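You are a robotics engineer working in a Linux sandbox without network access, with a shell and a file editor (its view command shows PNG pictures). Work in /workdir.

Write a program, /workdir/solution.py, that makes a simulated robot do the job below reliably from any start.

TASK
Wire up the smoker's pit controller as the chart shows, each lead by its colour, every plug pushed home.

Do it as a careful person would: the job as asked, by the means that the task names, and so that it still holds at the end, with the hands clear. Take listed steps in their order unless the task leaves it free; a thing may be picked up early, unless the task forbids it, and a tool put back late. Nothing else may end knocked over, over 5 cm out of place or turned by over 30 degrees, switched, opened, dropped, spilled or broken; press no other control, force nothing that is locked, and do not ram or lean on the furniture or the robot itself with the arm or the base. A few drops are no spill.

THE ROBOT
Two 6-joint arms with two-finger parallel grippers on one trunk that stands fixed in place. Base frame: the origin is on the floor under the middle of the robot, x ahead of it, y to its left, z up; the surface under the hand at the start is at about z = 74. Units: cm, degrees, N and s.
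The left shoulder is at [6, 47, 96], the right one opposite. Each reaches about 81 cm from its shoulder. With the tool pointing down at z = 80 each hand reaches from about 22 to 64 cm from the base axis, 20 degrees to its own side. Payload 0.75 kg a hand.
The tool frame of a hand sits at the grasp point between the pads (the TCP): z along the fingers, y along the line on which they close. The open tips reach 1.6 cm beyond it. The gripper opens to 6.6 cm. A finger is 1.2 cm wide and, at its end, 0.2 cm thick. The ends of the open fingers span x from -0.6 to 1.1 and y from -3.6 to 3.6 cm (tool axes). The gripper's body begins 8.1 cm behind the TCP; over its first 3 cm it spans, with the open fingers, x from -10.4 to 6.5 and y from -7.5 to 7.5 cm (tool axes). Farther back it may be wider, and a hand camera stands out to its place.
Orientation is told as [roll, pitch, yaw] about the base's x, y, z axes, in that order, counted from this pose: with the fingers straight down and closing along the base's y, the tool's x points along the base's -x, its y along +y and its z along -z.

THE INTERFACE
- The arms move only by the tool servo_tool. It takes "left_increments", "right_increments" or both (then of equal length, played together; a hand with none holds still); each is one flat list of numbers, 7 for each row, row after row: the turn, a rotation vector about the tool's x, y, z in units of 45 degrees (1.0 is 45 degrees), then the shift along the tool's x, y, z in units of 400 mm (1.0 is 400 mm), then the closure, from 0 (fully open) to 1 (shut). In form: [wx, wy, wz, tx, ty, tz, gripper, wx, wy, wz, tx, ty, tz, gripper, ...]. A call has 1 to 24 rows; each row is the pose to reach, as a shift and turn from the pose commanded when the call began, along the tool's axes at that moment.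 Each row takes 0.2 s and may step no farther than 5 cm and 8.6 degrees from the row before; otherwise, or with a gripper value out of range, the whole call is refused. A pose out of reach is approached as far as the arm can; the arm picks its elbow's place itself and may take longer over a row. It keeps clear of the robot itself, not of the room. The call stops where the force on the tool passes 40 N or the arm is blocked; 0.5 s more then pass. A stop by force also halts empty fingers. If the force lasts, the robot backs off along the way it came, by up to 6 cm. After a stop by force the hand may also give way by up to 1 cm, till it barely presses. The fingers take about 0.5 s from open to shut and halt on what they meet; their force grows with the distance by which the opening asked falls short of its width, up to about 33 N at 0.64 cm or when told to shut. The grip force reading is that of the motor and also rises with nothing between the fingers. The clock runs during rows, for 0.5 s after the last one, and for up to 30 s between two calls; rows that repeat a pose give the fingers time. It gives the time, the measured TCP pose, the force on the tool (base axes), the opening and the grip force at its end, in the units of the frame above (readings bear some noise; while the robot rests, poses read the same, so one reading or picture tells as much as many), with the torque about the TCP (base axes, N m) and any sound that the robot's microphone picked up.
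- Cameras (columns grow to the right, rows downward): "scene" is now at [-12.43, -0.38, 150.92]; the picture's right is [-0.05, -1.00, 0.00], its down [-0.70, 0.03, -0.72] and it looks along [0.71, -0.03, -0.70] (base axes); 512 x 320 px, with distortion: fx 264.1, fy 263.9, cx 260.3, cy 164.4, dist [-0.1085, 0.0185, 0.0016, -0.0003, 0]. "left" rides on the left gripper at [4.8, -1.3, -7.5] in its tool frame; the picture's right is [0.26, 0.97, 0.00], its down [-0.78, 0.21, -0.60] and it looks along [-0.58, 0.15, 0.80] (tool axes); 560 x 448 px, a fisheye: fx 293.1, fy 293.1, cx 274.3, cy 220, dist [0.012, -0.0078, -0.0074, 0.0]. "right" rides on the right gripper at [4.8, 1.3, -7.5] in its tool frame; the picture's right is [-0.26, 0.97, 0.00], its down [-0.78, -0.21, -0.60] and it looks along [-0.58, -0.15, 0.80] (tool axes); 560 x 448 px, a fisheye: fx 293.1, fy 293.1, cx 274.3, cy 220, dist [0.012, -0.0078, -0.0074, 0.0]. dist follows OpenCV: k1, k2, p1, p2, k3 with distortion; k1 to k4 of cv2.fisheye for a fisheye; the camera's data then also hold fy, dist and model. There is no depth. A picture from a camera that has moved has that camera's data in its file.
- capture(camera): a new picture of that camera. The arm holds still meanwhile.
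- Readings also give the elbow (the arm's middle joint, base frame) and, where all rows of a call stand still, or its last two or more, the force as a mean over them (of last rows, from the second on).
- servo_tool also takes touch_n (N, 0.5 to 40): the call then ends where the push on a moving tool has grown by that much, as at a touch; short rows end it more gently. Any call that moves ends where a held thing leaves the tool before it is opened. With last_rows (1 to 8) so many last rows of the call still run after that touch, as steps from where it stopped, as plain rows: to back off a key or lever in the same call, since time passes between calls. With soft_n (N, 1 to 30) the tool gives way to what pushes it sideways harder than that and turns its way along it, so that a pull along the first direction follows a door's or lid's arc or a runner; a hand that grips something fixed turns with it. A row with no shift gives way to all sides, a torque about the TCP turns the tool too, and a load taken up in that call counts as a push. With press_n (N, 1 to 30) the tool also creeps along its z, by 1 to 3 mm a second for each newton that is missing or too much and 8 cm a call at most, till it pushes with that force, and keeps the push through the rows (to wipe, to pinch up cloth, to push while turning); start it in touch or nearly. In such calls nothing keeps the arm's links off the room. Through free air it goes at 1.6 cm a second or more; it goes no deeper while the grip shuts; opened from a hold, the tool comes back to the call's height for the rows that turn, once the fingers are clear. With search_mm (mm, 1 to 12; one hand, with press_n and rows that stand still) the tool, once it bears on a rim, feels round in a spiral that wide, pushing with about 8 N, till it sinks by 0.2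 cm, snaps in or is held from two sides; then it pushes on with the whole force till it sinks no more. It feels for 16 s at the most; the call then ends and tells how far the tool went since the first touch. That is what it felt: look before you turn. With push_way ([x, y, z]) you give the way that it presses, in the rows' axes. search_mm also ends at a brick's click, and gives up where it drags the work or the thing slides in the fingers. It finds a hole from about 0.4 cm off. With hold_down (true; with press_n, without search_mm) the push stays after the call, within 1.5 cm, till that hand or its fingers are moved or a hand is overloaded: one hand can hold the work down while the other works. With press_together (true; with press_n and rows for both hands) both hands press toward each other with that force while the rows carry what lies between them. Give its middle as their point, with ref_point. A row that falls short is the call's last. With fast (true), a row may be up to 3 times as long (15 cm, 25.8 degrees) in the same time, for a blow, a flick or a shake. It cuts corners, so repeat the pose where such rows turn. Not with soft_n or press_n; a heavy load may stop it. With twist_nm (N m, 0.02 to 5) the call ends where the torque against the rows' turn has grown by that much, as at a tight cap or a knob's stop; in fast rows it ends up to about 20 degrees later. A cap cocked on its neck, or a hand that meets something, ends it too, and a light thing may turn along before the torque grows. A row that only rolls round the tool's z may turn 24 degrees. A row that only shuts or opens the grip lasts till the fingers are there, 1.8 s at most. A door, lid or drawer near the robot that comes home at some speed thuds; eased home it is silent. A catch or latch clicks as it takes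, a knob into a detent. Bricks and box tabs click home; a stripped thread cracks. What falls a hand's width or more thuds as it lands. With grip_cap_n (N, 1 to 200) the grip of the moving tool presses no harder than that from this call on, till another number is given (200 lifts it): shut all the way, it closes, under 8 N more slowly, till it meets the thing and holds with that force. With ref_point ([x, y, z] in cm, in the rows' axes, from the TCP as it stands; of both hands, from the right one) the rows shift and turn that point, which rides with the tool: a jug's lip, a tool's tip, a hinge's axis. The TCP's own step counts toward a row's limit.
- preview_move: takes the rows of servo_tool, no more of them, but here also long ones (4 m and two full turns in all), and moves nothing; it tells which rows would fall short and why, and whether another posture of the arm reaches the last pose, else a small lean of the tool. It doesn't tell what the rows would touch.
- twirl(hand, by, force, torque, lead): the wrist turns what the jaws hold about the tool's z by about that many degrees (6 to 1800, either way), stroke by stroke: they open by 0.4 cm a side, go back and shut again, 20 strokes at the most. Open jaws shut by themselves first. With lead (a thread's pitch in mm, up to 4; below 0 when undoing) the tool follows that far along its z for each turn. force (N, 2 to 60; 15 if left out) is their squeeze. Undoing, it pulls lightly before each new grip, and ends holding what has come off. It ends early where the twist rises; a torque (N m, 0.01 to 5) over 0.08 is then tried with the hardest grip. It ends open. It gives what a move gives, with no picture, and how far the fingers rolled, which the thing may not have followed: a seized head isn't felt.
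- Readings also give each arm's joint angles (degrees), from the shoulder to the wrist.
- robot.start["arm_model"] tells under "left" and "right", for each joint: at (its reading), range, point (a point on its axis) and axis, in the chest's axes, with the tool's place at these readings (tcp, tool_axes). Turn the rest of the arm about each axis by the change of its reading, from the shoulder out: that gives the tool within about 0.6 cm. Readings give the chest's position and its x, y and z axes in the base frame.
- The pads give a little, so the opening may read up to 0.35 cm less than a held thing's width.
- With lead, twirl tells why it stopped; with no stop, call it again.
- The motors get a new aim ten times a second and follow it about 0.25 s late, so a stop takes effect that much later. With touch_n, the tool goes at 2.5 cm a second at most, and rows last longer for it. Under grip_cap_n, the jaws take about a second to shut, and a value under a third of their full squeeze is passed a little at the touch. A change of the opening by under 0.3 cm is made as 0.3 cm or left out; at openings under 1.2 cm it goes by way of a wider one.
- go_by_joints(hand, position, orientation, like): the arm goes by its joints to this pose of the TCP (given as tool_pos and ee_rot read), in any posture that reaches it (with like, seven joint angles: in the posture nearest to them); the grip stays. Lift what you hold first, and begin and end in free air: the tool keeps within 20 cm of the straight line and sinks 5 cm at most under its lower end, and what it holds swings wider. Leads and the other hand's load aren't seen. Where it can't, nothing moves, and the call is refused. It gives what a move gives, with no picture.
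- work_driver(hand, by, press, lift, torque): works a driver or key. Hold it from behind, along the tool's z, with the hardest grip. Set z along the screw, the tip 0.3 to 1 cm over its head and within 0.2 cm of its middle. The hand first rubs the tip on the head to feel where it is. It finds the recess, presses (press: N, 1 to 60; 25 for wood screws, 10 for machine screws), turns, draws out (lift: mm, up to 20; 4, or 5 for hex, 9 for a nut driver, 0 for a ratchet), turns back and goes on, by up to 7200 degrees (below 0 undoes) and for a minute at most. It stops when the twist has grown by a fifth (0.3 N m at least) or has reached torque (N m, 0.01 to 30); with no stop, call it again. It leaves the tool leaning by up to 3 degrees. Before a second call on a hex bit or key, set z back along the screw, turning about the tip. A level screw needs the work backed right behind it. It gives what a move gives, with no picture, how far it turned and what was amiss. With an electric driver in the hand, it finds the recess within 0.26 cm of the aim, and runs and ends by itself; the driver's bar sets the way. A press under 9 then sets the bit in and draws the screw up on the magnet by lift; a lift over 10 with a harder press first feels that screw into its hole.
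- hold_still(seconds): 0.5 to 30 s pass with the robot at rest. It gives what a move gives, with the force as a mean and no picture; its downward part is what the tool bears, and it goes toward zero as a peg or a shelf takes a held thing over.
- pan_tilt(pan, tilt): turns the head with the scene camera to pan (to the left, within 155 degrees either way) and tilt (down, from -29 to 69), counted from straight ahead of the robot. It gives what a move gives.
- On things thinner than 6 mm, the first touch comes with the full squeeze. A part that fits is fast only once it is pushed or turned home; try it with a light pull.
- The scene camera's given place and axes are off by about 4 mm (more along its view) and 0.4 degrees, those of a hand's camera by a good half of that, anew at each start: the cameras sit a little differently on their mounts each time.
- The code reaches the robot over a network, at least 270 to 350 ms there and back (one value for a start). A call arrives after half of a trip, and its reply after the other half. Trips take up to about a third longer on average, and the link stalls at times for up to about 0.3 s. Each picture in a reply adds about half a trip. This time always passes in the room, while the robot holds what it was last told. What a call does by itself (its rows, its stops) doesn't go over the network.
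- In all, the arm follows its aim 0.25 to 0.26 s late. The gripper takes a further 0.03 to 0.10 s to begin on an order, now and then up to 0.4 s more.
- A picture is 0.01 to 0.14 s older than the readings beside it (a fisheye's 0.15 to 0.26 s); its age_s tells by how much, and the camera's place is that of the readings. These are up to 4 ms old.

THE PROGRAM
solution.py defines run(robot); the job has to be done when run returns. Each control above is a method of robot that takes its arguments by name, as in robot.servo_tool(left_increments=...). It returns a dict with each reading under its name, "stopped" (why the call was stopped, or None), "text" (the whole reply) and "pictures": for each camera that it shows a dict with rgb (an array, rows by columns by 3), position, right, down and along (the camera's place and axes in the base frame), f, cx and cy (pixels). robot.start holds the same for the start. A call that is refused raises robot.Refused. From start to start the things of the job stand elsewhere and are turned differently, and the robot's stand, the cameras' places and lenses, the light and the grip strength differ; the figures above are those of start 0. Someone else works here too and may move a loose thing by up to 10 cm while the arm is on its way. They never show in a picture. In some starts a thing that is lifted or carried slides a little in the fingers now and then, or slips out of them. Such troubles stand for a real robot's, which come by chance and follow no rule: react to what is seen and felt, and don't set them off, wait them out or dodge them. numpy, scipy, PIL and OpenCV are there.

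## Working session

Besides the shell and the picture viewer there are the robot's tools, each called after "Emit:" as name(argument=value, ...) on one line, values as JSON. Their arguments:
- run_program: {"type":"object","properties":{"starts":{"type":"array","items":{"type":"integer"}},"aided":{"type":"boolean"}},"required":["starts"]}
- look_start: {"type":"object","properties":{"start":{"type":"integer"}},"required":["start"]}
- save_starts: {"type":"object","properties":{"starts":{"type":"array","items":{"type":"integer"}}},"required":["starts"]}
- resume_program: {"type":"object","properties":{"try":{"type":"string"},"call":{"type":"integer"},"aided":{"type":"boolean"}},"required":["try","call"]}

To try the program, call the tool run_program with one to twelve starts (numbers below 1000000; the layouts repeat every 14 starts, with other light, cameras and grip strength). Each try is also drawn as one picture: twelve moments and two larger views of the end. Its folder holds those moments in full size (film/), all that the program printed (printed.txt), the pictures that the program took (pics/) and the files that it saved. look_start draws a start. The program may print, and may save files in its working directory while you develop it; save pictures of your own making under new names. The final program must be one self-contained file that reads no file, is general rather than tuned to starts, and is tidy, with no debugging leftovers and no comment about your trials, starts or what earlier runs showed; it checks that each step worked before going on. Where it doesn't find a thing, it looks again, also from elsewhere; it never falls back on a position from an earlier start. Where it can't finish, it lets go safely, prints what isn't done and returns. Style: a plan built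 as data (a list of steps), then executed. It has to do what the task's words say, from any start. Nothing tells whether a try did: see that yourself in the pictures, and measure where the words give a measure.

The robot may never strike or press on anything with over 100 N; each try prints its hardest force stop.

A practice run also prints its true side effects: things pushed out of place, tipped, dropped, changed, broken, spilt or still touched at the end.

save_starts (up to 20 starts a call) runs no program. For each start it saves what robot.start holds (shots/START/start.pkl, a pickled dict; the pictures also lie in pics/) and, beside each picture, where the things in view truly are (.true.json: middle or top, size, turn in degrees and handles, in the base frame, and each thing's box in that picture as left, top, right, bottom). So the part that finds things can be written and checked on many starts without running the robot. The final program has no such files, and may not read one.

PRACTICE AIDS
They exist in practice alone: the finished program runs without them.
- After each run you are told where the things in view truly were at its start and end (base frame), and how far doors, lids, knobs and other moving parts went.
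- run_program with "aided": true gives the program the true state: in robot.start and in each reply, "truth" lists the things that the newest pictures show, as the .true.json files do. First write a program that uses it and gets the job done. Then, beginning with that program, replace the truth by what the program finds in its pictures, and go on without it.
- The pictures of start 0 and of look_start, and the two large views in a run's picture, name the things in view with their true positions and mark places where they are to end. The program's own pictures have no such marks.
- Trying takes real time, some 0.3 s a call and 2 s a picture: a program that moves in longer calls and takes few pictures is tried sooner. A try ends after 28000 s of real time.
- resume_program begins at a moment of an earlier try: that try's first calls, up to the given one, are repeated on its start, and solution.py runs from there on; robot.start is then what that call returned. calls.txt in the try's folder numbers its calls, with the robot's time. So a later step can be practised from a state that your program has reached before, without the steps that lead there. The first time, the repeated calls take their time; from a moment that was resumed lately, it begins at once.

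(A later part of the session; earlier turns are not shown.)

```bash
cd /workdir; ls; wc -l src/*.py dev_hooks.py exp1.py; cat runs/007_start0/dbg.txt; ls runs/007_start0 runs/007_start0/pics
```

```text
__pycache__
an1.py
an2.py
an3.py
an4.py
ba0.py
ba1.pkl
ba1.py
ba2.pkl
ba2.py
build.sh
dev_hooks.py
exp1.py
fing0.py
fing1.pkl
fing1.py
geo.py
kin.py
lib0.py
mont.py
ortho.py
pics
plot.py
plugfit0.py
runs
shots
solution.py
src
start0
t1.py
trk.py
v
   98 src/10_base.py
  184 src/20_view.py
   65 src/30_plug.py
  226 src/40_hand.py
   26 src/50_scene.py
   40 dev_hooks.py
   63 exp1.py
  702 total
board [55.   6.6 78.5 -1.5]
mount True [-0.08  0.06 -0.42]
  #8 look left n=71/77 plates=33 surprise=5.0  jump [-1.31  2.03  0.5   0.58 -0.27 -1.08]
[54.63  5.75 78.48 -0.31 -1.86 -0.06  0.08  1.13 -0.9  -0.55]
  #10 look left n=119/126 plates=83 surprise=4.3  jump [ 0.21  0.09 -0.28  0.79  0.65  0.37]
[54.58  5.45 78.56  0.48 -1.38 -0.62  0.15  2.8  -0.1  -1.19]
  #12 look left n=134/153 plates=102 surprise=2.6  jump [ 0.07 -0.12 -0.15  0.62 -0.24  0.11]
[54.68  5.34 78.46  0.63 -1.07 -0.38  0.04  2.36 -0.59 -0.51]
  #15 look left n=119/129 plates=83 surprise=1.0  jump [-0.08  0.11 -0.03 -0.16  0.01 -0.02]
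  #17 look left n=58/69 plates=37 surprise=1.5  jump [ 0.06 -0.03 -0.07  0.16 -0.11  0.18]
plug [-11.9    9.57  -3.82] [-1.2  0.2 17.8] [ 0.55  0.21  0.03 -1.23  0.24 -0.58] 59 59 true [42.2, 14.4, 74.6] 19.0 mine [42.67 14.74 74.63]
  #19 look left n=36/45 plates=28 surprise=0.3  jump [-0.02  0.05 -0.01 -0.04  0.01  0.09]
plug [-11.88   9.56  -3.83] [-0.5  0.4 18.3] [ 0.01 -0.02  0.02 -0.5   0.37  0.52] 63 69 true [42.2, 14.4, 74.6] 19.0 mine [42.69 14.74 74.62]
err [-0.03 -0.08  0.    0.31  0.09  0.42] [-4.8  5.4  4.4]
err [-0.07 -0.07  0.01 -0.07 -0.09 -0.36] [-5.6  8.9  4.3]
err [-0.04  0.    0.04 -0.1   0.19  0.07] [ 4.7 -6.  -3.4]
  #24 look left n=35/46 plates=30 surprise=0.3  jump [-0.01  0.03 -0.04  0.    0.01  0.01]
err [-0.06  0.04 -0.   -0.1   0.2   0.08] [ 4.7 -6.  -3.4]
open 1.19 33.3 err [ 0.02  0.04  0.03 -0.13  0.3  -0.01]
  #26 look left n=43/54 plates=37 surprise=0.3  jump [-0.04  0.05 -0.04 -0.04 -0.02  0.07]
  #28 look left n=67/78 plates=53 surprise=0.6  jump [-0.11  0.07 -0.04 -0.02 -0.08  0.02]
inhand [ 0.19  0.06 -0.05  0.52  1.57 -0.41] 31 45 sd [0.07 0.02 0.05 1.12 1.05 0.44] open 1.19
   mine [42.73 15.2  78.84] [ 1.3  1.7 19. ] true [([42.0, 14.8, 78.9], 20.0, 90)]
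  #34 look left n=119/148 plates=76 surprise=0.6  jump [-0.01  0.07  0.04 -0.08 -0.04 -0.06]
inhand [-0.07  0.05  0.12 -0.34  1.72  0.71] 36 47 sd [0.07 0.02 0.05 1.05 1.05 0.42] open 1.19
   mine [49.34 13.73 78.56] [-0.4  1.9  1.3] true [([48.8, 13.4, 78.5], 1.0, 90)]
tip [-2.95 -0.01 -0.05] [-3.02  0.07  0.  ] [-1.8  1.4 -2.4]
  #40 look left n=120/157 plates=83 surprise=1.1  jump [-0.09  0.03 -0.03 -0.09 -0.09 -0.02]
inhand [ 0.    0.09  0.04 -0.47  2.59  1.75] 42 48 sd [0.06 0.01 0.05 0.99 0.96 0.34] open 1.18
   mine [50.9  13.85 78.58] [-0.3  2.5  2.5] true [([50.3, 13.5, 78.6], 1.0, 90)]
tip [-1.43  0.05  0.07] [-1.43  0.21  0.01] [-0.4 -0.2 -3.7]
  #46 look left n=127/161 plates=89 surprise=0.5  jump [-0.05  0.02 -0.04  0.01 -0.02  0.02]
inhand [ 0.03  0.09  0.03 -1.05  2.    1.3 ] 42 48 sd [0.07 0.02 0.05 1.02 1.   0.38] open 1.18
   mine [51.84 13.85 78.34] [-0.8  2.   1.9] true [([51.2, 13.5, 78.4], 1.0, 90)]
tip [-0.52  0.04 -0.15] [-0.49  0.18 -0.2 ] [  8.6 -10.4  -4.6]
calls 46
push tip [-0.44  0.18 -0.18] [ 0.9 -1.8 -3.4] 1.18
push tip [-0.2   0.18 -0.01] [-4.3  3.7 -3.4] 1.18
push tip [-0.02  0.06  0.25] [-10.9   8.3  -1.8] 1.18
push tip [ 0.   -0.02  0.31] [-15.1  10.1  -0.6] 1.18
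push tip [ 0.   -0.14  0.4 ] [-23.9  15.6   1.3] 1.18
push tip [-0.01 -0.32  0.35] [-28.9  16.2   3.9] 1.18
push tip [ 0.03 -0.45  0.3 ] [-33.9  18.4   6.5] 1.18
   #54 ['stops so far: 1, the hardest at 40 N', 'stopped in row 2 (left hand): the force on the tool passed its limit at 40 N (the readings are from after the stop); the commanded pose is now the measured one']
push tip [-0.02 -0.58  0.22] [ 1.9 -1.8  0. ] 1.19
   #55 ['stops so far: 1, the hardest at 40 N']
push tip [-0.02 -0.59  0.23] [-10.    8.4   0.5] 1.19
   #56 ['stops so far: 1, the hardest at 40 N']
push tip [-0.01 -0.66  0.27] [-17.4  11.5   1.1] 1.19
   #57 ['stops so far: 1, the hardest at 40 N']
push tip [ 0.03 -0.78  0.25] [-20.5  13.8   2.6] 1.19
   #58 ['stops so far: 1, the hardest at 40 N']
push tip [ 0.05 -0.9   0.19] [-23.7  14.9   4.2] 1.19
   #59 ['stops so far: 1, the hardest at 40 N']
push tip [ 0.06 -1.02  0.07] [-28.6  16.8   5.7] 1.18
   #60 ['stops so far: 1, the hardest at 40 N']
push tip [ 0.07 -1.2  -0.06] [-30.4  15.3   6.1] 1.18
   #61 ['stops so far: 2, the hardest at 40 N', 'stopped in row 2 (left hand): the force on the tool passed its limit at 40 N (the readings are from after the stop); the commanded pose is now the measured one']
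push tip [ 0.   -1.45 -0.27] [ 0.  -0.2  1.2] 1.18
  #62 look left n=130/163 plates=91 surprise=0.5  jump [-0.04  0.   -0.06 -0.13 -0.03  0.09]
inhand [-0.14  0.01  0.15 -2.31  2.48 -1.79] 35 46 sd [0.07 0.02 0.05 1.12 1.04 0.53] open 1.18
   mine [52.19 12.33 78.55] [-3.1  5.8 -1.1] true [([51.7, 12.0, 78.5], 1.0, 87)]
   #63 ['stops so far: 2, the hardest at 40 N']
  #64 look left n=125/155 plates=87 surprise=0.5  jump [-0.04  0.03 -0.03 -0.05  0.01  0.02]
   #65 ['stops so far: 2, the hardest at 40 N']
  #66 look left n=195/220 plates=139 surprise=0.8  jump [-0.07  0.02 -0.07 -0.05 -0.05  0.01]
runs/007_start0:
calls.txt
dbg.txt
film
film.png
log.pkl
pics
printed.txt
solution.py

runs/007_start0/pics:
000_left.json
000_left.png
000_right.json
000_right.png
000_scene.json
000_scene.png
005_scene.json
005_scene.png
007_left.json
007_left.png
010_left.json
010_left.png
012_left.json
012_left.png
015_left.json
015_left.png
019_left.json
019_left.png
021_left.json
021_left.png
024_left.json
024_left.png
030_left.json
030_left.png
032_left.json
032_left.png
035_left.json
035_left.png
042_left.json
042_left.png
050_left.json
050_left.png
057_left.json
057_left.png
077_left.json
077_left.png
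079_left.json
079_left.png
082_left.json
082_left.png
```

```bash
cd /workdir; cat src/10_base.py src/20_view.py
```

```text
import cv2
import numpy as np
from scipy import ndimage

# Lengths are in cm and angles in degrees. Poses are 4 x 4 matrices.
# The board frame has its origin in the controller's MEAT socket, x into the
# sockets, y to the left and z up.

# What the chart asks for: the two sockets that each lead joins.
CHART = {
    "red": ("battery OUT", "controller POWER"),
    "yellow": ("hub PIT", "controller PIT"),
    "green": ("hub MEAT", "controller MEAT"),
    "black": ("blower FAN", "controller FAN"),
    "blue": ("damper MOTOR", "controller DAMPER"),
}

# The build of the board.
SOCKET_Y = {
    "battery OUT": 30.69, "hub PIT": 21.84, "hub MEAT": 17.42,
    "controller POWER": 8.48, "controller PIT": 4.24, "controller MEAT": 0.0,
    "controller FAN": -4.24, "controller DAMPER": -8.48,
    "blower FAN": -19.19, "damper MOTOR": -32.32,
}
SOCKET_HEIGHT = 78.5
TABLE = -4.5
PLATE = 1.04
CASE_SPANS = [(28.3, 38.0), (15.2, 24.2), (-10.9, 10.9), (-23.7, -14.8), (-36.3, -28.5)]

# The build of the plugs. A plug's frame lies in the middle of its body, x towards its tip.
BODY_LENGTH, BODY_HEIGHT, BOOT_LENGTH = 2.8, 1.3, 0.9
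BODY_WIDTH = {"red": 1.3, "yellow": 1.3, "green": 1.3, "black": 1.3, "blue": 1.6}
PIN_LENGTH = {"red": 0.9, "yellow": 1.4, "green": 1.4, "black": 0.9, "blue": 1.3}


# ---------------------------------------------------------------- poses

def rotation(vector):
    return cv2.Rodrigues(np.radians(np.asarray(vector, float)))[0]


def rotation_vector(matrix):
    skew = np.array([matrix[2, 1] - matrix[1, 2], matrix[0, 2] - matrix[2, 0], matrix[1, 0] - matrix[0, 1]]) / 2
    sine, cosine = np.linalg.norm(skew), (np.trace(matrix) - 1) / 2
    if cosine < -0.9:
        return np.degrees(cv2.Rodrigues(np.ascontiguousarray(matrix))[0].ravel())
    return np.degrees(skew * np.arctan2(sine, cosine) / max(sine, 1e-12))


def pose(place=(0, 0, 0), axes=np.eye(3)):
    result = np.eye(4)
    result[:3, :3], result[:3, 3] = axes, place
    return result


def motion(six):
    """The pose of a shift (three numbers) and a rotation vector (three more)."""
    return pose(six[:3], rotation(six[3:]))


def difference(a, b):
    """The six numbers for which a @ motion(them) is b."""
    step = inverse(a) @ b
    return np.r_[step[:3, 3], rotation_vector(step[:3, :3])]


def inverse(a):
    return pose(-a[:3, :3].T @ a[:3, 3], a[:3, :3].T)


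def carry(a, points):
    return np.asarray(points, float) @ a[:3, :3].T + a[:3, 3]


def angles(roll=0.0, pitch=0.0, yaw=0.0):
    return rotation([0, 0, yaw]) @ rotation([0, pitch, 0]) @ rotation([roll, 0, 0])


def tool_axes(roll=0.0, pitch=0.0, yaw=0.0):
    return angles(roll, pitch, yaw) @ np.diag([-1.0, 1.0, -1.0])


def squared_up(matrix):
    u, _, vt = np.linalg.svd(matrix)
    return u @ vt


def unit(vectors):
    return vectors / np.maximum(np.linalg.norm(vectors, axis=-1, keepdims=True), 1e-9)


def heading(a):
    return np.degrees(np.arctan2(a[1, 0], a[0, 0]))


class Trouble(Exception):
    """A step did not work."""


# ---------------------------------------------------------------- pictures

class View:
    """One picture with its lens."""

    def __init__(self, picture):
        self.rgb = cv2.GaussianBlur(picture["rgb"].astype(np.float32), (0, 0), 0.7)
        self.size = np.array(self.rgb.shape[1::-1])
        self.focal = np.array([picture["f"], picture.get("fy", picture["f"])])
        self.centre = np.array([picture["cx"], picture["cy"]])
        self.dist = np.asarray(picture.get("dist", np.zeros(5)), float)
        self.fisheye = picture.get("model") == "fisheye"
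        axes = np.column_stack([picture["right"], picture["down"], picture["along"]])
        self.given = pose(picture["position"], squared_up(axes))
        self.hidden = np.zeros(self.rgb.shape[:2], np.uint8)

    def pixels(self, points):
        """Where points, given in the camera's frame, lie in the picture."""
        k = self.dist
        if self.fisheye:
            radius = np.hypot(points[..., 0], points[..., 1]) + 1e-9
            theta = np.minimum(np.arctan2(radius, points[..., 2]), 1.4)
            bent = theta * np.polyval([k[3], k[2], k[1], k[0], 1], theta ** 2)
            flat = points[..., :2] * (bent / radius)[..., None]
        else:
            x, y = points[..., 0] / points[..., 2], points[..., 1] / points[..., 2]
            r2 = x * x + y * y
            gain = np.polyval([k[4], k[1], k[0], 1], r2)
            flat = np.stack([x * gain + 2 * k[2] * x * y + k[3] * (r2 + 2 * x * x),
                             y * gain + 2 * k[3] * x * y + k[2] * (r2 + 2 * y * y)], -1)
        return flat * self.focal + self.centre

    def shows(self, uv, margin=3, hidden=None):
        """Which pixels lie within the picture and are not hidden."""
        inside = ((uv > margin) & (uv < self.size - 1 - margin)).all(-1)
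        if self.fisheye:
            inside &= np.linalg.norm(uv - self.centre, axis=-1) < 1.03 * self.focal[0] - margin
        index = np.clip(np.round(uv).astype(int), 0, self.size - 1)
        return inside & ((self.hidden if hidden is None else hidden)[index[..., 1], index[..., 0]] == 0)

    def shadow(self, corners):
        """The mask of a convex solid whose corners are given in the camera's frame."""
        corners = np.asarray(corners)
        rays = unit(corners)
        axis = unit(rays.mean(0))
        across = unit(np.cross(axis, [0, 1, 0]))
        flat = rays @ np.column_stack([across, np.cross(axis, across)]) / np.maximum(rays @ axis, 0.05)[:, None]
        ring = corners[cv2.convexHull(flat.astype(np.float32), returnPoints=False)[:, 0]]
        share = np.linspace(0, 1, 8, endpoint=False)[None, :, None]
        rim = ring[:, None] * (1 - share) + np.roll(ring, -1, 0)[:, None] * share
        mask = np.zeros_like(self.hidden)
        return cv2.fillPoly(mask, [np.round(self.pixels(rim.reshape(-1, 3))).astype(np.int32)], 1)


class Outline:
    """Points on the edges of a thing. Across each, its channel rises towards `rise`."""

    def __init__(self):
        self.rows = np.zeros((0, 11))

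    def line(self, a, b, rise, count, channel=0, noise=0.5):
        a, b = np.array(a, float), np.array(b, float)
        points = a + np.outer((np.arange(count) + 0.5) / count, b - a)
        rest = np.tile(np.r_[unit(b - a), rise, channel, noise], (count, 1))
        self.rows = np.vstack([self.rows, np.hstack([points, rest])])

    def panel(self, y0, y1, z0, z1, corner, counts, channel=0, sign=1):
        """A rectangle on the front of the board."""
        for z, way in ((z0, sign), (z1, -sign)):
            self.line([0, y0 + corner, z], [0, y1 - corner, z], [0, 0, way], counts[0], channel)
        for y, way in ((y0, sign), (y1, -sign)):
            self.line([0, y, z0 + corner], [0, y, z1 - corner], [0, way, 0], counts[1], channel)


def find_edges(view, channels, seen, rows, reach, hidden):
    """Looks across each outline point for its edge. `seen` is the thing's pose in the camera's frame."""
    uv = view.pixels(carry(seen, rows[:, :3]))
    along = unit(view.pixels(carry(seen, rows[:, :3] + 0.1 * rows[:, 3:6])) - uv)
    across = np.column_stack([-along[:, 1], along[:, 0]])
    rise = ((view.pixels(carry(seen, rows[:, :3] + 0.1 * rows[:, 6:9])) - uv) * across).sum(1)
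    across *= np.sign(rise)[:, None]
    usable = view.shows(uv, 5, hidden) & (np.abs(rise) > 0.3)
    rows, uv, along, across = rows[usable], uv[usable], along[usable], across[usable]
    steps = np.arange(-reach - 2, reach + 2.1, 0.5)
    spread = np.outer(1.6 * rows[:, 10], [-2, -1, 0, 1, 2])
    grid = (uv[:, None, None] + steps[None, :, None, None] * across[:, None, None]
            + spread[:, None, :, None] * along[:, None, None])
    layer = np.broadcast_to(rows[:, 9, None, None], grid.shape[:3])
    profile = ndimage.map_coordinates(channels, [layer, grid[..., 1], grid[..., 0]], order=1, mode="nearest").mean(2)
    slope = profile[:, 6:] - profile[:, :-6]
    before, middle, after, steps = slope[:, :-2], slope[:, 1:-1], slope[:, 2:], steps[4:-4]
    peaks = (middle > before) & (middle >= after) & (middle > 0.55)
    best = np.arange(len(uv)), np.argmax(peaks * np.minimum(middle, 1.5) * np.exp(-0.5 * (steps / reach) ** 2), 1)
    bend = np.minimum(before[best] - 2 * middle[best] + after[best], -1e-6)
    edge = uv + (steps[best[1]] + 0.25 * (before[best] - after[best]) / bend)[:, None] * across
    found = peaks[best] & view.shows(edge, 3, hidden)
    return rows[found], edge[found], across[found], len(rows)


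class Fit:
    """Fits the numbers that `place` turns into a thing's pose in the camera's frame to the thing's edges.

    The numbers are expected near zero with the covariance `prior`. `outline(pose)` gives the rows of an Outline.
    """

    def __init__(self, view, channels, outline, place, prior, reaches, start=None, hidden=None):
        firmness = np.linalg.inv(prior)
        values = np.zeros(len(prior)) if start is None else np.array(start, float)
        for reach in reaches:
            seen = place(values)
            rows, edge, across, self.expected = find_edges(view, channels, seen, outline(seen), reach, hidden)

            def misses(numbers):
                return ((view.pixels(carry(place(numbers), rows[:, :3])) - edge) * across).sum(1)

            miss = misses(values)
            slopes = np.column_stack([(misses(values + 0.01 * e) - miss) / 0.01 for e in np.eye(len(values))])
            for scale in (0.8, 0.5, 0.35, 0.35):
                weight = 1 / (1 + (miss / (scale * reach)) ** 2) ** 2 / (rows[:, 10] * max(1, reach / 3)) ** 2
                information = slopes.T @ (weight[:, None] * slopes) + firmness
                values = values - np.linalg.solve(information, slopes.T @ (weight * miss) + firmness @ values)
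                miss = misses(values)
        self.values, self.covariance = values, np.linalg.inv(information)
        self.matched = rows[np.abs(miss) < 2.2 * rows[:, 10]]
        self.share = len(self.matched) / max(self.expected, 1)
        self.surprise = values @ firmness @ values


# ---------------------------------------------------------------- the board and the fingers

def board_outline():
    outline = Outline()
    for name, y in SOCKET_Y.items():
        outline.panel(y - PLATE, y + PLATE, -PLATE, PLATE, 0.25, (5, 5))
        if name in CHART["blue"]:
            outline.panel(y - 0.64, y + 0.64, -0.45, 0.45, 0.15, (2, 1), sign=-1)
    outline.panel(-2.51, 9.19, 3.51, 7.01, 0.3, (14, 5), channel=1)
    for y in (-4.6, -6.61, -8.62):
        outline.panel(y - 0.86, y + 0.86, 4.22, 6.3, 0.3, (2, 2), channel=1)
    for low, high in CASE_SPANS:
        outline.line([0, low + 0.5, -3.16], [0, high - 0.5, -3.16], [0, 0, -1], int(high - low), 2, 1.0)
    outline.line([-0.53, -39.5, -4.4], [-0.53, 41, -4.4], [0, 0, 1], 64, 2, 1.0)
    return outline.rows


BOARD_OUTLINE = board_outline()
SOCKETS = np.array([[0, y, 0] for y in SOCKET_Y.values()])


def board_channels(view):
    """Channels in which the white plates, the display and the yellowish board stand out."""
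    red, green, blue = np.moveaxis(view.rgb, -1, 0)
    return np.stack([view.rgb.min(-1) / 55, np.log(green + 10) / 0.35,
                     (2 * green - red - blue) / (red + green + blue + 20) / 0.05])


def finger_outline(opening):
    outline = Outline()
    for side in (1, -1):
        def at(x, y, z):
            return [x, side * (y + opening / 2), z]
        outline.line(at(-0.18, 0.0, 1.58), at(-2.15, 0.55, -3.96), [-1, 0, 0], 16)
        outline.line(at(0.82, 0.27, 1.57), at(1.45, 1.53, -1.48), [1, side, 0], 10)
        outline.line(at(0.0, 0.0, 1.635), at(0.65, 0.02, 1.655), [0, -0.3 * side, 1], 3)
    return outline.rows


# A finger as convex parts in the tool's frame, y counted outwards from the pad.
FINGER_PARTS = [
    np.array([[-0.16, 0, 1.63], [0.81, 0, 1.66], [0.78, 0.2, 1.75], [-3.0, 0.78, -6.4], [2.0, 0.6, -5.0],
              [1.9, 2.4, -3.6], [-3.0, 2.6, -6.4]]),
    np.array([[x, y, z] for y in (0.8, 2.7) for x, z in ((2.0, -3.7), (2.7, -4.6), (2.5, -5.5), (1.2, -7.6), (-3.0, -7.6))]),
]
FINGER_HEEL = np.array([0.81, 0.0, 1.68])


def finger_mask(view, mount, opening, sides, margin):
    mask = np.zeros_like(view.hidden)
    for side in sides:
        for part in FINGER_PARTS:
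            mask |= view.shadow(carry(inverse(mount), (part + [0, opening / 2, 0]) * [1, side, 1]))
    return cv2.dilate(mask, np.ones((2 * margin + 1, 2 * margin + 1), np.uint8))
```

```bash
cd /workdir; cat src/30_plug.py src/40_hand.py src/50_scene.py
```

```text
# ---------------------------------------------------------------- plugs in pictures

def rounded_box(length, width, height, radius):
    ways = np.array([[a, b, c] for a in (0, 1) for b in (0, 1) for c in (0, 1) if a + b + c], float)
    corner = np.array([length, width, height]) / 2 - radius + radius * unit(ways)
    return np.vstack([corner * [a, b, c] for a in (-1, 1) for b in (-1, 1) for c in (-1, 1)])


def plug_parts(colour):
    """The body and the boot of a plug as convex solids."""
    ring = np.radians(np.arange(0, 360, 22.5))
    boot = [[x, radius * np.cos(a), radius * np.sin(a)] for a in ring
            for x, radius in ((-BODY_LENGTH / 2, 0.47), (-BODY_LENGTH / 2 - BOOT_LENGTH, 0.32))]
    return rounded_box(BODY_LENGTH, BODY_WIDTH[colour], BODY_HEIGHT, 0.2), np.array(boot)


def plug_outline(view, colour, seen):
    """The silhouette of a plug that has the pose `seen` in the camera's frame."""
    outline = Outline()
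    parts = plug_parts(colour)
    towards = unit(seen[:3, 3])
    across = unit(np.cross(towards, [0, 1, 0]))
    axes = np.column_stack([across, np.cross(towards, across), towards])

    def flat(points):
        local = carry(seen, points) @ axes
        return (view.focal[0] * local[:, :2] / local[:, 2:]).astype(np.float32)

    cord = np.array([[x, y, z] for x in (-2.1, -3.0) for y in (-0.24, 0.24) for z in (-0.24, 0.24)])
    rims = [cv2.convexHull(flat(part)) for part in (*parts, cord)]
    for index, part in enumerate(parts):
        first, corners = len(outline.rows), flat(part)
        ring = cv2.convexHull(corners, returnPoints=False)[:, 0]
        for a, b in zip(ring, np.roll(ring, -1)):
            count = int(np.linalg.norm(corners[a] - corners[b]) / 2.5 + 0.3)
            if count:
                normal = unit(np.cross(part[b] - part[a], part[a] - inverse(seen)[:3, 3]))
                outline.line(part[a], part[b], normal * np.sign(normal @ (part.mean(0) - part[a])), count, 0, 0.6)
        if len(outline.rows) > first:
            free = [all(cv2.pointPolygonTest(rim, tuple(map(float, point)), True) < -1.5
                        for other, rim in enumerate(rims) if other != index)
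                    for point in flat(outline.rows[first:, :3])]
            outline.rows = np.vstack([outline.rows[:first], outline.rows[first:][free]])
    return outline.rows


def colour_channel(rgb, colour):
    """A channel that is about 1 on a lead of this colour and about 0 on the table and on the fingers."""
    red, green, blue = np.moveaxis(rgb + 12, -1, 0)
    if colour == "black":
        return np.clip((0.5 - np.log(red / blue)) / 0.5, -0.2, 1.2)
    lead = {"red": (red - 2 * green + blue) / red / 0.55,
            "yellow": (green - blue - 0.3 * (red - green)) / green / 0.55,
            "green": (green - np.maximum(red, blue)) / green / 0.3,
            "blue": (blue - red) / blue / 0.55}[colour]
    return np.clip(lead, 0, 1.2)


def fit_plug(view, colour, seen, spread, reaches, hidden=None):
    """Fits a plug near the pose `seen`; `spread` is the doubt about that pose, along and about the plug's axes."""
    fit = Fit(view, 2.2 * colour_channel(view.rgb, colour)[None], lambda at: plug_outline(view, colour, at),
              lambda six: seen @ motion(six), np.diag(np.square(spread)), reaches, hidden=hidden)
    return seen @ motion(fit.values), fit


# ---------------------------------------------------------------- the arms

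JOINTS = [0, 1, 3, 4, 5, 6]
FULL_OPENING = 6.6


class Chain:
    """The kinematics of one arm, in the base frame."""

    def __init__(self, start, name):
        model = start["arm_model"][name]
        chest = pose(start["chest position"], squared_up(np.array(start["chest axes"], float).T))
        self.rest = np.array(model["at"])[JOINTS]
        self.limits = np.array(model["range"])[JOINTS]
        self.points = carry(chest, model["point"])[JOINTS]
        self.axes = unit(np.array(model["axis"])[JOINTS] @ chest[:3, :3].T)
        self.tool = chest @ pose(model["tcp"], squared_up(np.array(model["tool_axes"]).T))
        self.shoulder = self.points[1]
        self.wrist = carry(inverse(self.tool), self.points[4])

    def links(self, joints):
        moved = [np.eye(4)]
        for axis, point, turn in zip(self.axes, self.points, joints - self.rest):
            spin = rotation(axis * turn)
            moved.append(moved[-1] @ pose(point - spin @ point, spin))
        return moved

    def forward(self, joints):
        return self.links(joints)[-1] @ self.tool

    def jacobian(self, joints):
        links = self.links(joints)
        tool = links[-1] @ self.tool
        axes = np.array([link[:3, :3] @ axis for link, axis in zip(links, self.axes)])
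        points = np.array([carry(link, point) for link, point in zip(links, self.points)])
        return tool, np.vstack([np.radians(np.cross(axes, tool[:3, 3] - points)).T, axes.T])

    def solve(self, goal, joints):
        joints = np.array(joints, float)
        for _ in range(30):
            tool, jacobian = self.jacobian(joints)
            error = np.r_[goal[:3, 3] - tool[:3, 3], rotation_vector(goal[:3, :3] @ tool[:3, :3].T)]
            if np.abs(error).max() < 1e-3:
                break
            step = np.linalg.solve(jacobian.T @ jacobian + 1e-4 * np.eye(6), jacobian.T @ error)
            joints += step * min(1, 15 / np.abs(step).max())
        return joints

    def stretch(self, tool):
        """How far the wrist is from the shoulder."""
        return np.linalg.norm(carry(tool, self.wrist) - self.shoulder)


class Hand:
    """An arm with its gripper and camera. All poses that it takes and gives are true poses in the board frame.

    Every picture of the board refines `state`: the board's place and yaw, and the offsets of the joint readings.
    """

    def __init__(self, robot, name):
        self.robot, self.name, self.side = robot, name, 1 if name == "left" else -1
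        self.chain = Chain(robot.start, name)
        self.joints, self.slack, self.closure = self.chain.rest, np.zeros(6), 0.0
        self.read(robot.start)
        self.given_mount = inverse(self.reading) @ View(robot.start["pictures"][name]).given
        self.mount = self.given_mount
        self.state = np.r_[54.0, 0.0, SOCKET_HEIGHT, 0.0, np.zeros(6)]
        self.doubt = np.diag(np.square([0.7, 0.7, 0.3, 1.0, 1.5, 1.5, 1.5, 3.0, 3.0, 3.0]))
        self.seen_at = self.joints

    def read(self, reply):
        self.reply = reply
        self.reading = pose(reply[self.name + "_tool_pos"], tool_axes(*reply[self.name + "_ee_rot"]))
        self.joints = self.chain.solve(self.reading, np.array(reply[self.name + "_joint angles"])[JOINTS])
        self.opening = reply[self.name + "_opening"]
        self.force = np.array(reply[self.name + "_force"], float)

    @staticmethod
    def board_of(state):
        return pose(state[:3], angles(yaw=state[3]))

    def tool_of(self, state):
        return inverse(self.board_of(state)) @ self.chain.forward(self.joints + state[4:])

    @property
    def tool(self):
        return self.tool_of(self.state)

    @property
    def camera(self):
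        return self.tool @ self.mount

    def joints_for(self, tool, near):
        return self.chain.solve(self.board_of(self.state) @ tool, near + self.state[4:]) - self.state[4:]

    def stretch(self, tool):
        return self.chain.stretch(self.board_of(self.state) @ tool)

    # moving

    def play(self):
        """Half the band within which friction holds each joint against a changing command."""
        return np.array([0.15, 0.018 * self.chain.stretch(self.reading), 0.38, 0.12, 0.22, 0.1])

    def command(self):
        """The joint angles that the arm is being told, as far as they can be known."""
        return self.joints + self.slack - [0, 0.4 * self.play()[1], 0, 0, 0, 0]

    def send(self, poses, closures, **options):
        """Plays commanded poses (base frame) as one call."""
        origin = self.chain.forward(self.command())
        rows = [np.r_[step[3:] / 45, step[:3] / 40, closure]
                for step, closure in zip((difference(origin, p) for p in poses), closures)]
        self.closure = closures[-1]
        self.read(self.robot.servo_tool(**{self.name + "_increments": np.ravel(rows).tolist()}, **options))
        return self.reply

    def follow(self, tools, settle=1, **options):
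        """Goes through tool poses, one a row, leading each joint by its play in the way that it turns."""
        while len(tools):
            part, tools = tools[:20], tools[20:]
            before, play, sag = self.joints, self.play(), self.command() - self.joints - self.slack
            joints, slack, poses = before, self.slack, []
            for tool in part:
                following = self.joints_for(tool, joints)
                share = np.clip(np.abs(following - joints) / 0.06 - 0.3, 0, 1)
                slack = slack + share * (np.sign(following - joints) * play - slack)
                joints = following
                poses.append(self.chain.forward(joints + slack + sag))
            poses += poses[-1:] * (0 if len(tools) else settle)
            reply = self.send(poses, [self.closure] * len(poses), **options)
            self.slack = np.clip(slack + joints - self.joints, -play, play)
            moved_on = ((self.joints - before) * np.sign(slack) > 0.2) & (np.abs(slack) > 0.9 * play)
            self.slack = np.where(moved_on, slack, self.slack)
            if reply["stopped"]:
                raise Trouble(f"the {self.name} arm was stopped: {reply['stopped']}")

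    def move(self, *goals, speed=2.5, settle=1, **options):
        """Goes on straight lines through the tool poses given, at `speed` cm a row."""
        tools, here = [], self.tool
        for goal in goals:
            turn = difference(here, goal)[3:]
            count = int(max(np.linalg.norm(goal[:3, 3] - here[:3, 3]) / speed, np.linalg.norm(turn) / 5)) + 1
            shares = np.arange(1, count + 1) / count
            if goal is goals[-1] and count > 1:
                shares = np.r_[shares[:-1], 1 - 0.4 / count, 1 - 0.1 / count, 1]
            tools += [pose(here[:3, 3] + share * (goal[:3, 3] - here[:3, 3]), here[:3, :3] @ rotation(share * turn))
                      for share in shares]
            here = goal
        self.follow(tools, settle, **options)

    def settle_at(self, goal, point=(0.3, 0, 1.2), within=0.07, tries=4):
        """Corrects until a point of the tool lies where the pose `goal` puts it."""
        for _ in range(tries):
            if np.linalg.norm(carry(self.tool, point) - carry(goal, point)) < within:
                break
            self.move(goal)

    def set_fingers(self, opening, rows=4):
        here = self.chain.forward(self.command())
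        return self.send([here] * rows, [1 - opening / FULL_OPENING] * rows)

    # looking

    def picture(self):
        view = View(self.robot.capture(camera=self.name)["pictures"][self.name])
        self.reading = view.given @ inverse(self.given_mount)
        self.joints = self.chain.solve(self.reading, self.joints)
        view.hidden = finger_mask(view, self.mount, self.opening, (1, -1), 2)
        return view

    def fit_board(self, view, channels, reaches, start=None):
        return Fit(view, channels, lambda seen: BOARD_OUTLINE,
                   lambda change: inverse(self.tool_of(self.state + change) @ self.mount), self.doubt, reaches, start)

    def guesses(self, view, channels):
        """Changes of the state for which the plates of the board come to lie on white patches."""
        camera = self.camera
        size = view.focal[0] * PLATE / np.linalg.norm(SOCKETS - camera[:3, 3], axis=1).min()
        white = cv2.GaussianBlur(channels[0], (0, 0), 0.5 * size) - cv2.GaussianBlur(channels[0], (0, 0), 1.3 * size)
        plates = carry(inverse(camera), SOCKETS)
        turns = np.array(np.meshgrid(np.arange(-9, 9.1, 0.75), np.arange(-9, 9.1, 0.75), np.arange(-6, 7, 3))).reshape(3, -1).T
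        uv = view.pixels(np.array([plates @ rotation(turn) for turn in turns]))
        scores = (ndimage.map_coordinates(white, [uv[..., 1], uv[..., 0]], order=1) * view.shows(uv)).sum(1)
        slopes = np.column_stack([difference(camera, self.tool_of(self.state + 0.01 * e) @ self.mount) / 0.01
                                  for e in np.eye(10)])
        gain = self.doubt @ slopes.T @ np.linalg.inv(slopes @ self.doubt @ slopes.T + 0.01 * np.eye(6))
        for _ in range(6):
            best = turns[np.argmax(scores)]
            scores[np.abs(turns - best)[:, :2].max(1) < 2] = -np.inf
            yield gain @ np.r_[0, 0, 0, best]

    def look(self, view=None, search=False):
        """Takes a picture and refines the state by it. `view.located` tells whether the board was made out."""
        view = view or self.picture()
        drift = min(0.25, 0.04 + 0.02 * np.abs(self.joints - self.seen_at).max())
        self.doubt = self.doubt + np.diag(np.square([0.01, 0.01, 0.01, 0.01] + [0.5 * drift] * 3 + [drift] * 3))
        self.seen_at = self.joints
        channels = board_channels(view)
        if search:
            fit = max((self.fit_board(view, channels, (14, 9, 6, 4, 2), start) for start in self.guesses(view, channels)),
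                      key=lambda fit: np.sum(fit.matched[:, 9] < 2) + 0.3 * len(fit.matched))
        else:
            fit = self.fit_board(view, channels, (7, 4, 2))
        view.board_fit = fit
        view.located = len(fit.matched) >= 25 and fit.share > (0.55 if search else 0.3)
        if view.located:
            self.state, self.doubt = self.state + fit.values, fit.covariance
        return view

    def find_mount(self):
        """Finds from the edges of the open fingers how the camera sits on the gripper."""
        view = self.picture()
        view.hidden[:] = 0
        warmth = view.rgb[..., 0] - 0.55 * view.rgb[..., 2]
        channels = (warmth / np.median(warmth[40:130, 150:410]) / 0.3)[None]
        rows = finger_outline(self.opening)
        fits = [Fit(view, channels, lambda seen: rows, lambda six: inverse(self.given_mount) @ motion(six),
                    np.diag(np.square([0.2, 0.2, 0.2, 0.15, 0.15, 0.15])), (12, 8, 5, 3, 2), [x, y, 0, 0, 0, 0])
                for x, y in ((0, 0), (0.3, 0), (-0.3, 0), (0, 0.25), (0, -0.25))]
        fit = max(fits, key=lambda fit: fit.share)
        if fit.share > 0.6:
            self.mount = inverse(motion(fit.values)) @ self.given_mount
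        return fit.share > 0.6


# ---------------------------------------------------------------- the head camera

def top_view(view, camera, xs, ys, z):
    """The picture as laid on the level plane at height z, with rows along xs and columns along ys."""
    x, y = np.meshgrid(xs, ys, indexing="ij")
    uv = view.pixels(carry(inverse(camera), np.stack([x, y, np.full_like(x, z)], -1))).astype(np.float32)
    return cv2.remap(view.rgb, uv[..., 0], uv[..., 1], cv2.INTER_LINEAR), view.shows(uv)


def find_board(view):
    """The board's x, y and yaw in the base frame, by its row of white plates, or None."""
    step = 0.2
    xs, ys = np.arange(40, 68, step), np.arange(-56, 56, step)
    white = np.log(top_view(view, view.given, xs, ys, SOCKET_HEIGHT)[0].min(-1) + 40)
    white = cv2.GaussianBlur(white, (0, 0), 0.6 / step) - cv2.GaussianBlur(white, (0, 0), 1.6 / step)
    best = (0.0, None)
    for yaw in np.arange(-10, 10.1, 0.5):
        layers = np.array([np.roll(white, tuple(-np.round(socket[:2] / step).astype(int)), (0, 1))
                           for socket in SOCKETS @ angles(yaw=yaw).T])
        score = np.minimum(layers, 0.15).mean(0) * (np.abs(ys) < 20)
        row, column = np.unravel_index(np.argmax(score), score.shape)
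        if score[row, column] > best[0]:
            best = (score[row, column], np.array([xs[row], ys[column], SOCKET_HEIGHT, yaw]))
    return best[1] if best[0] > 0.05 else None
```

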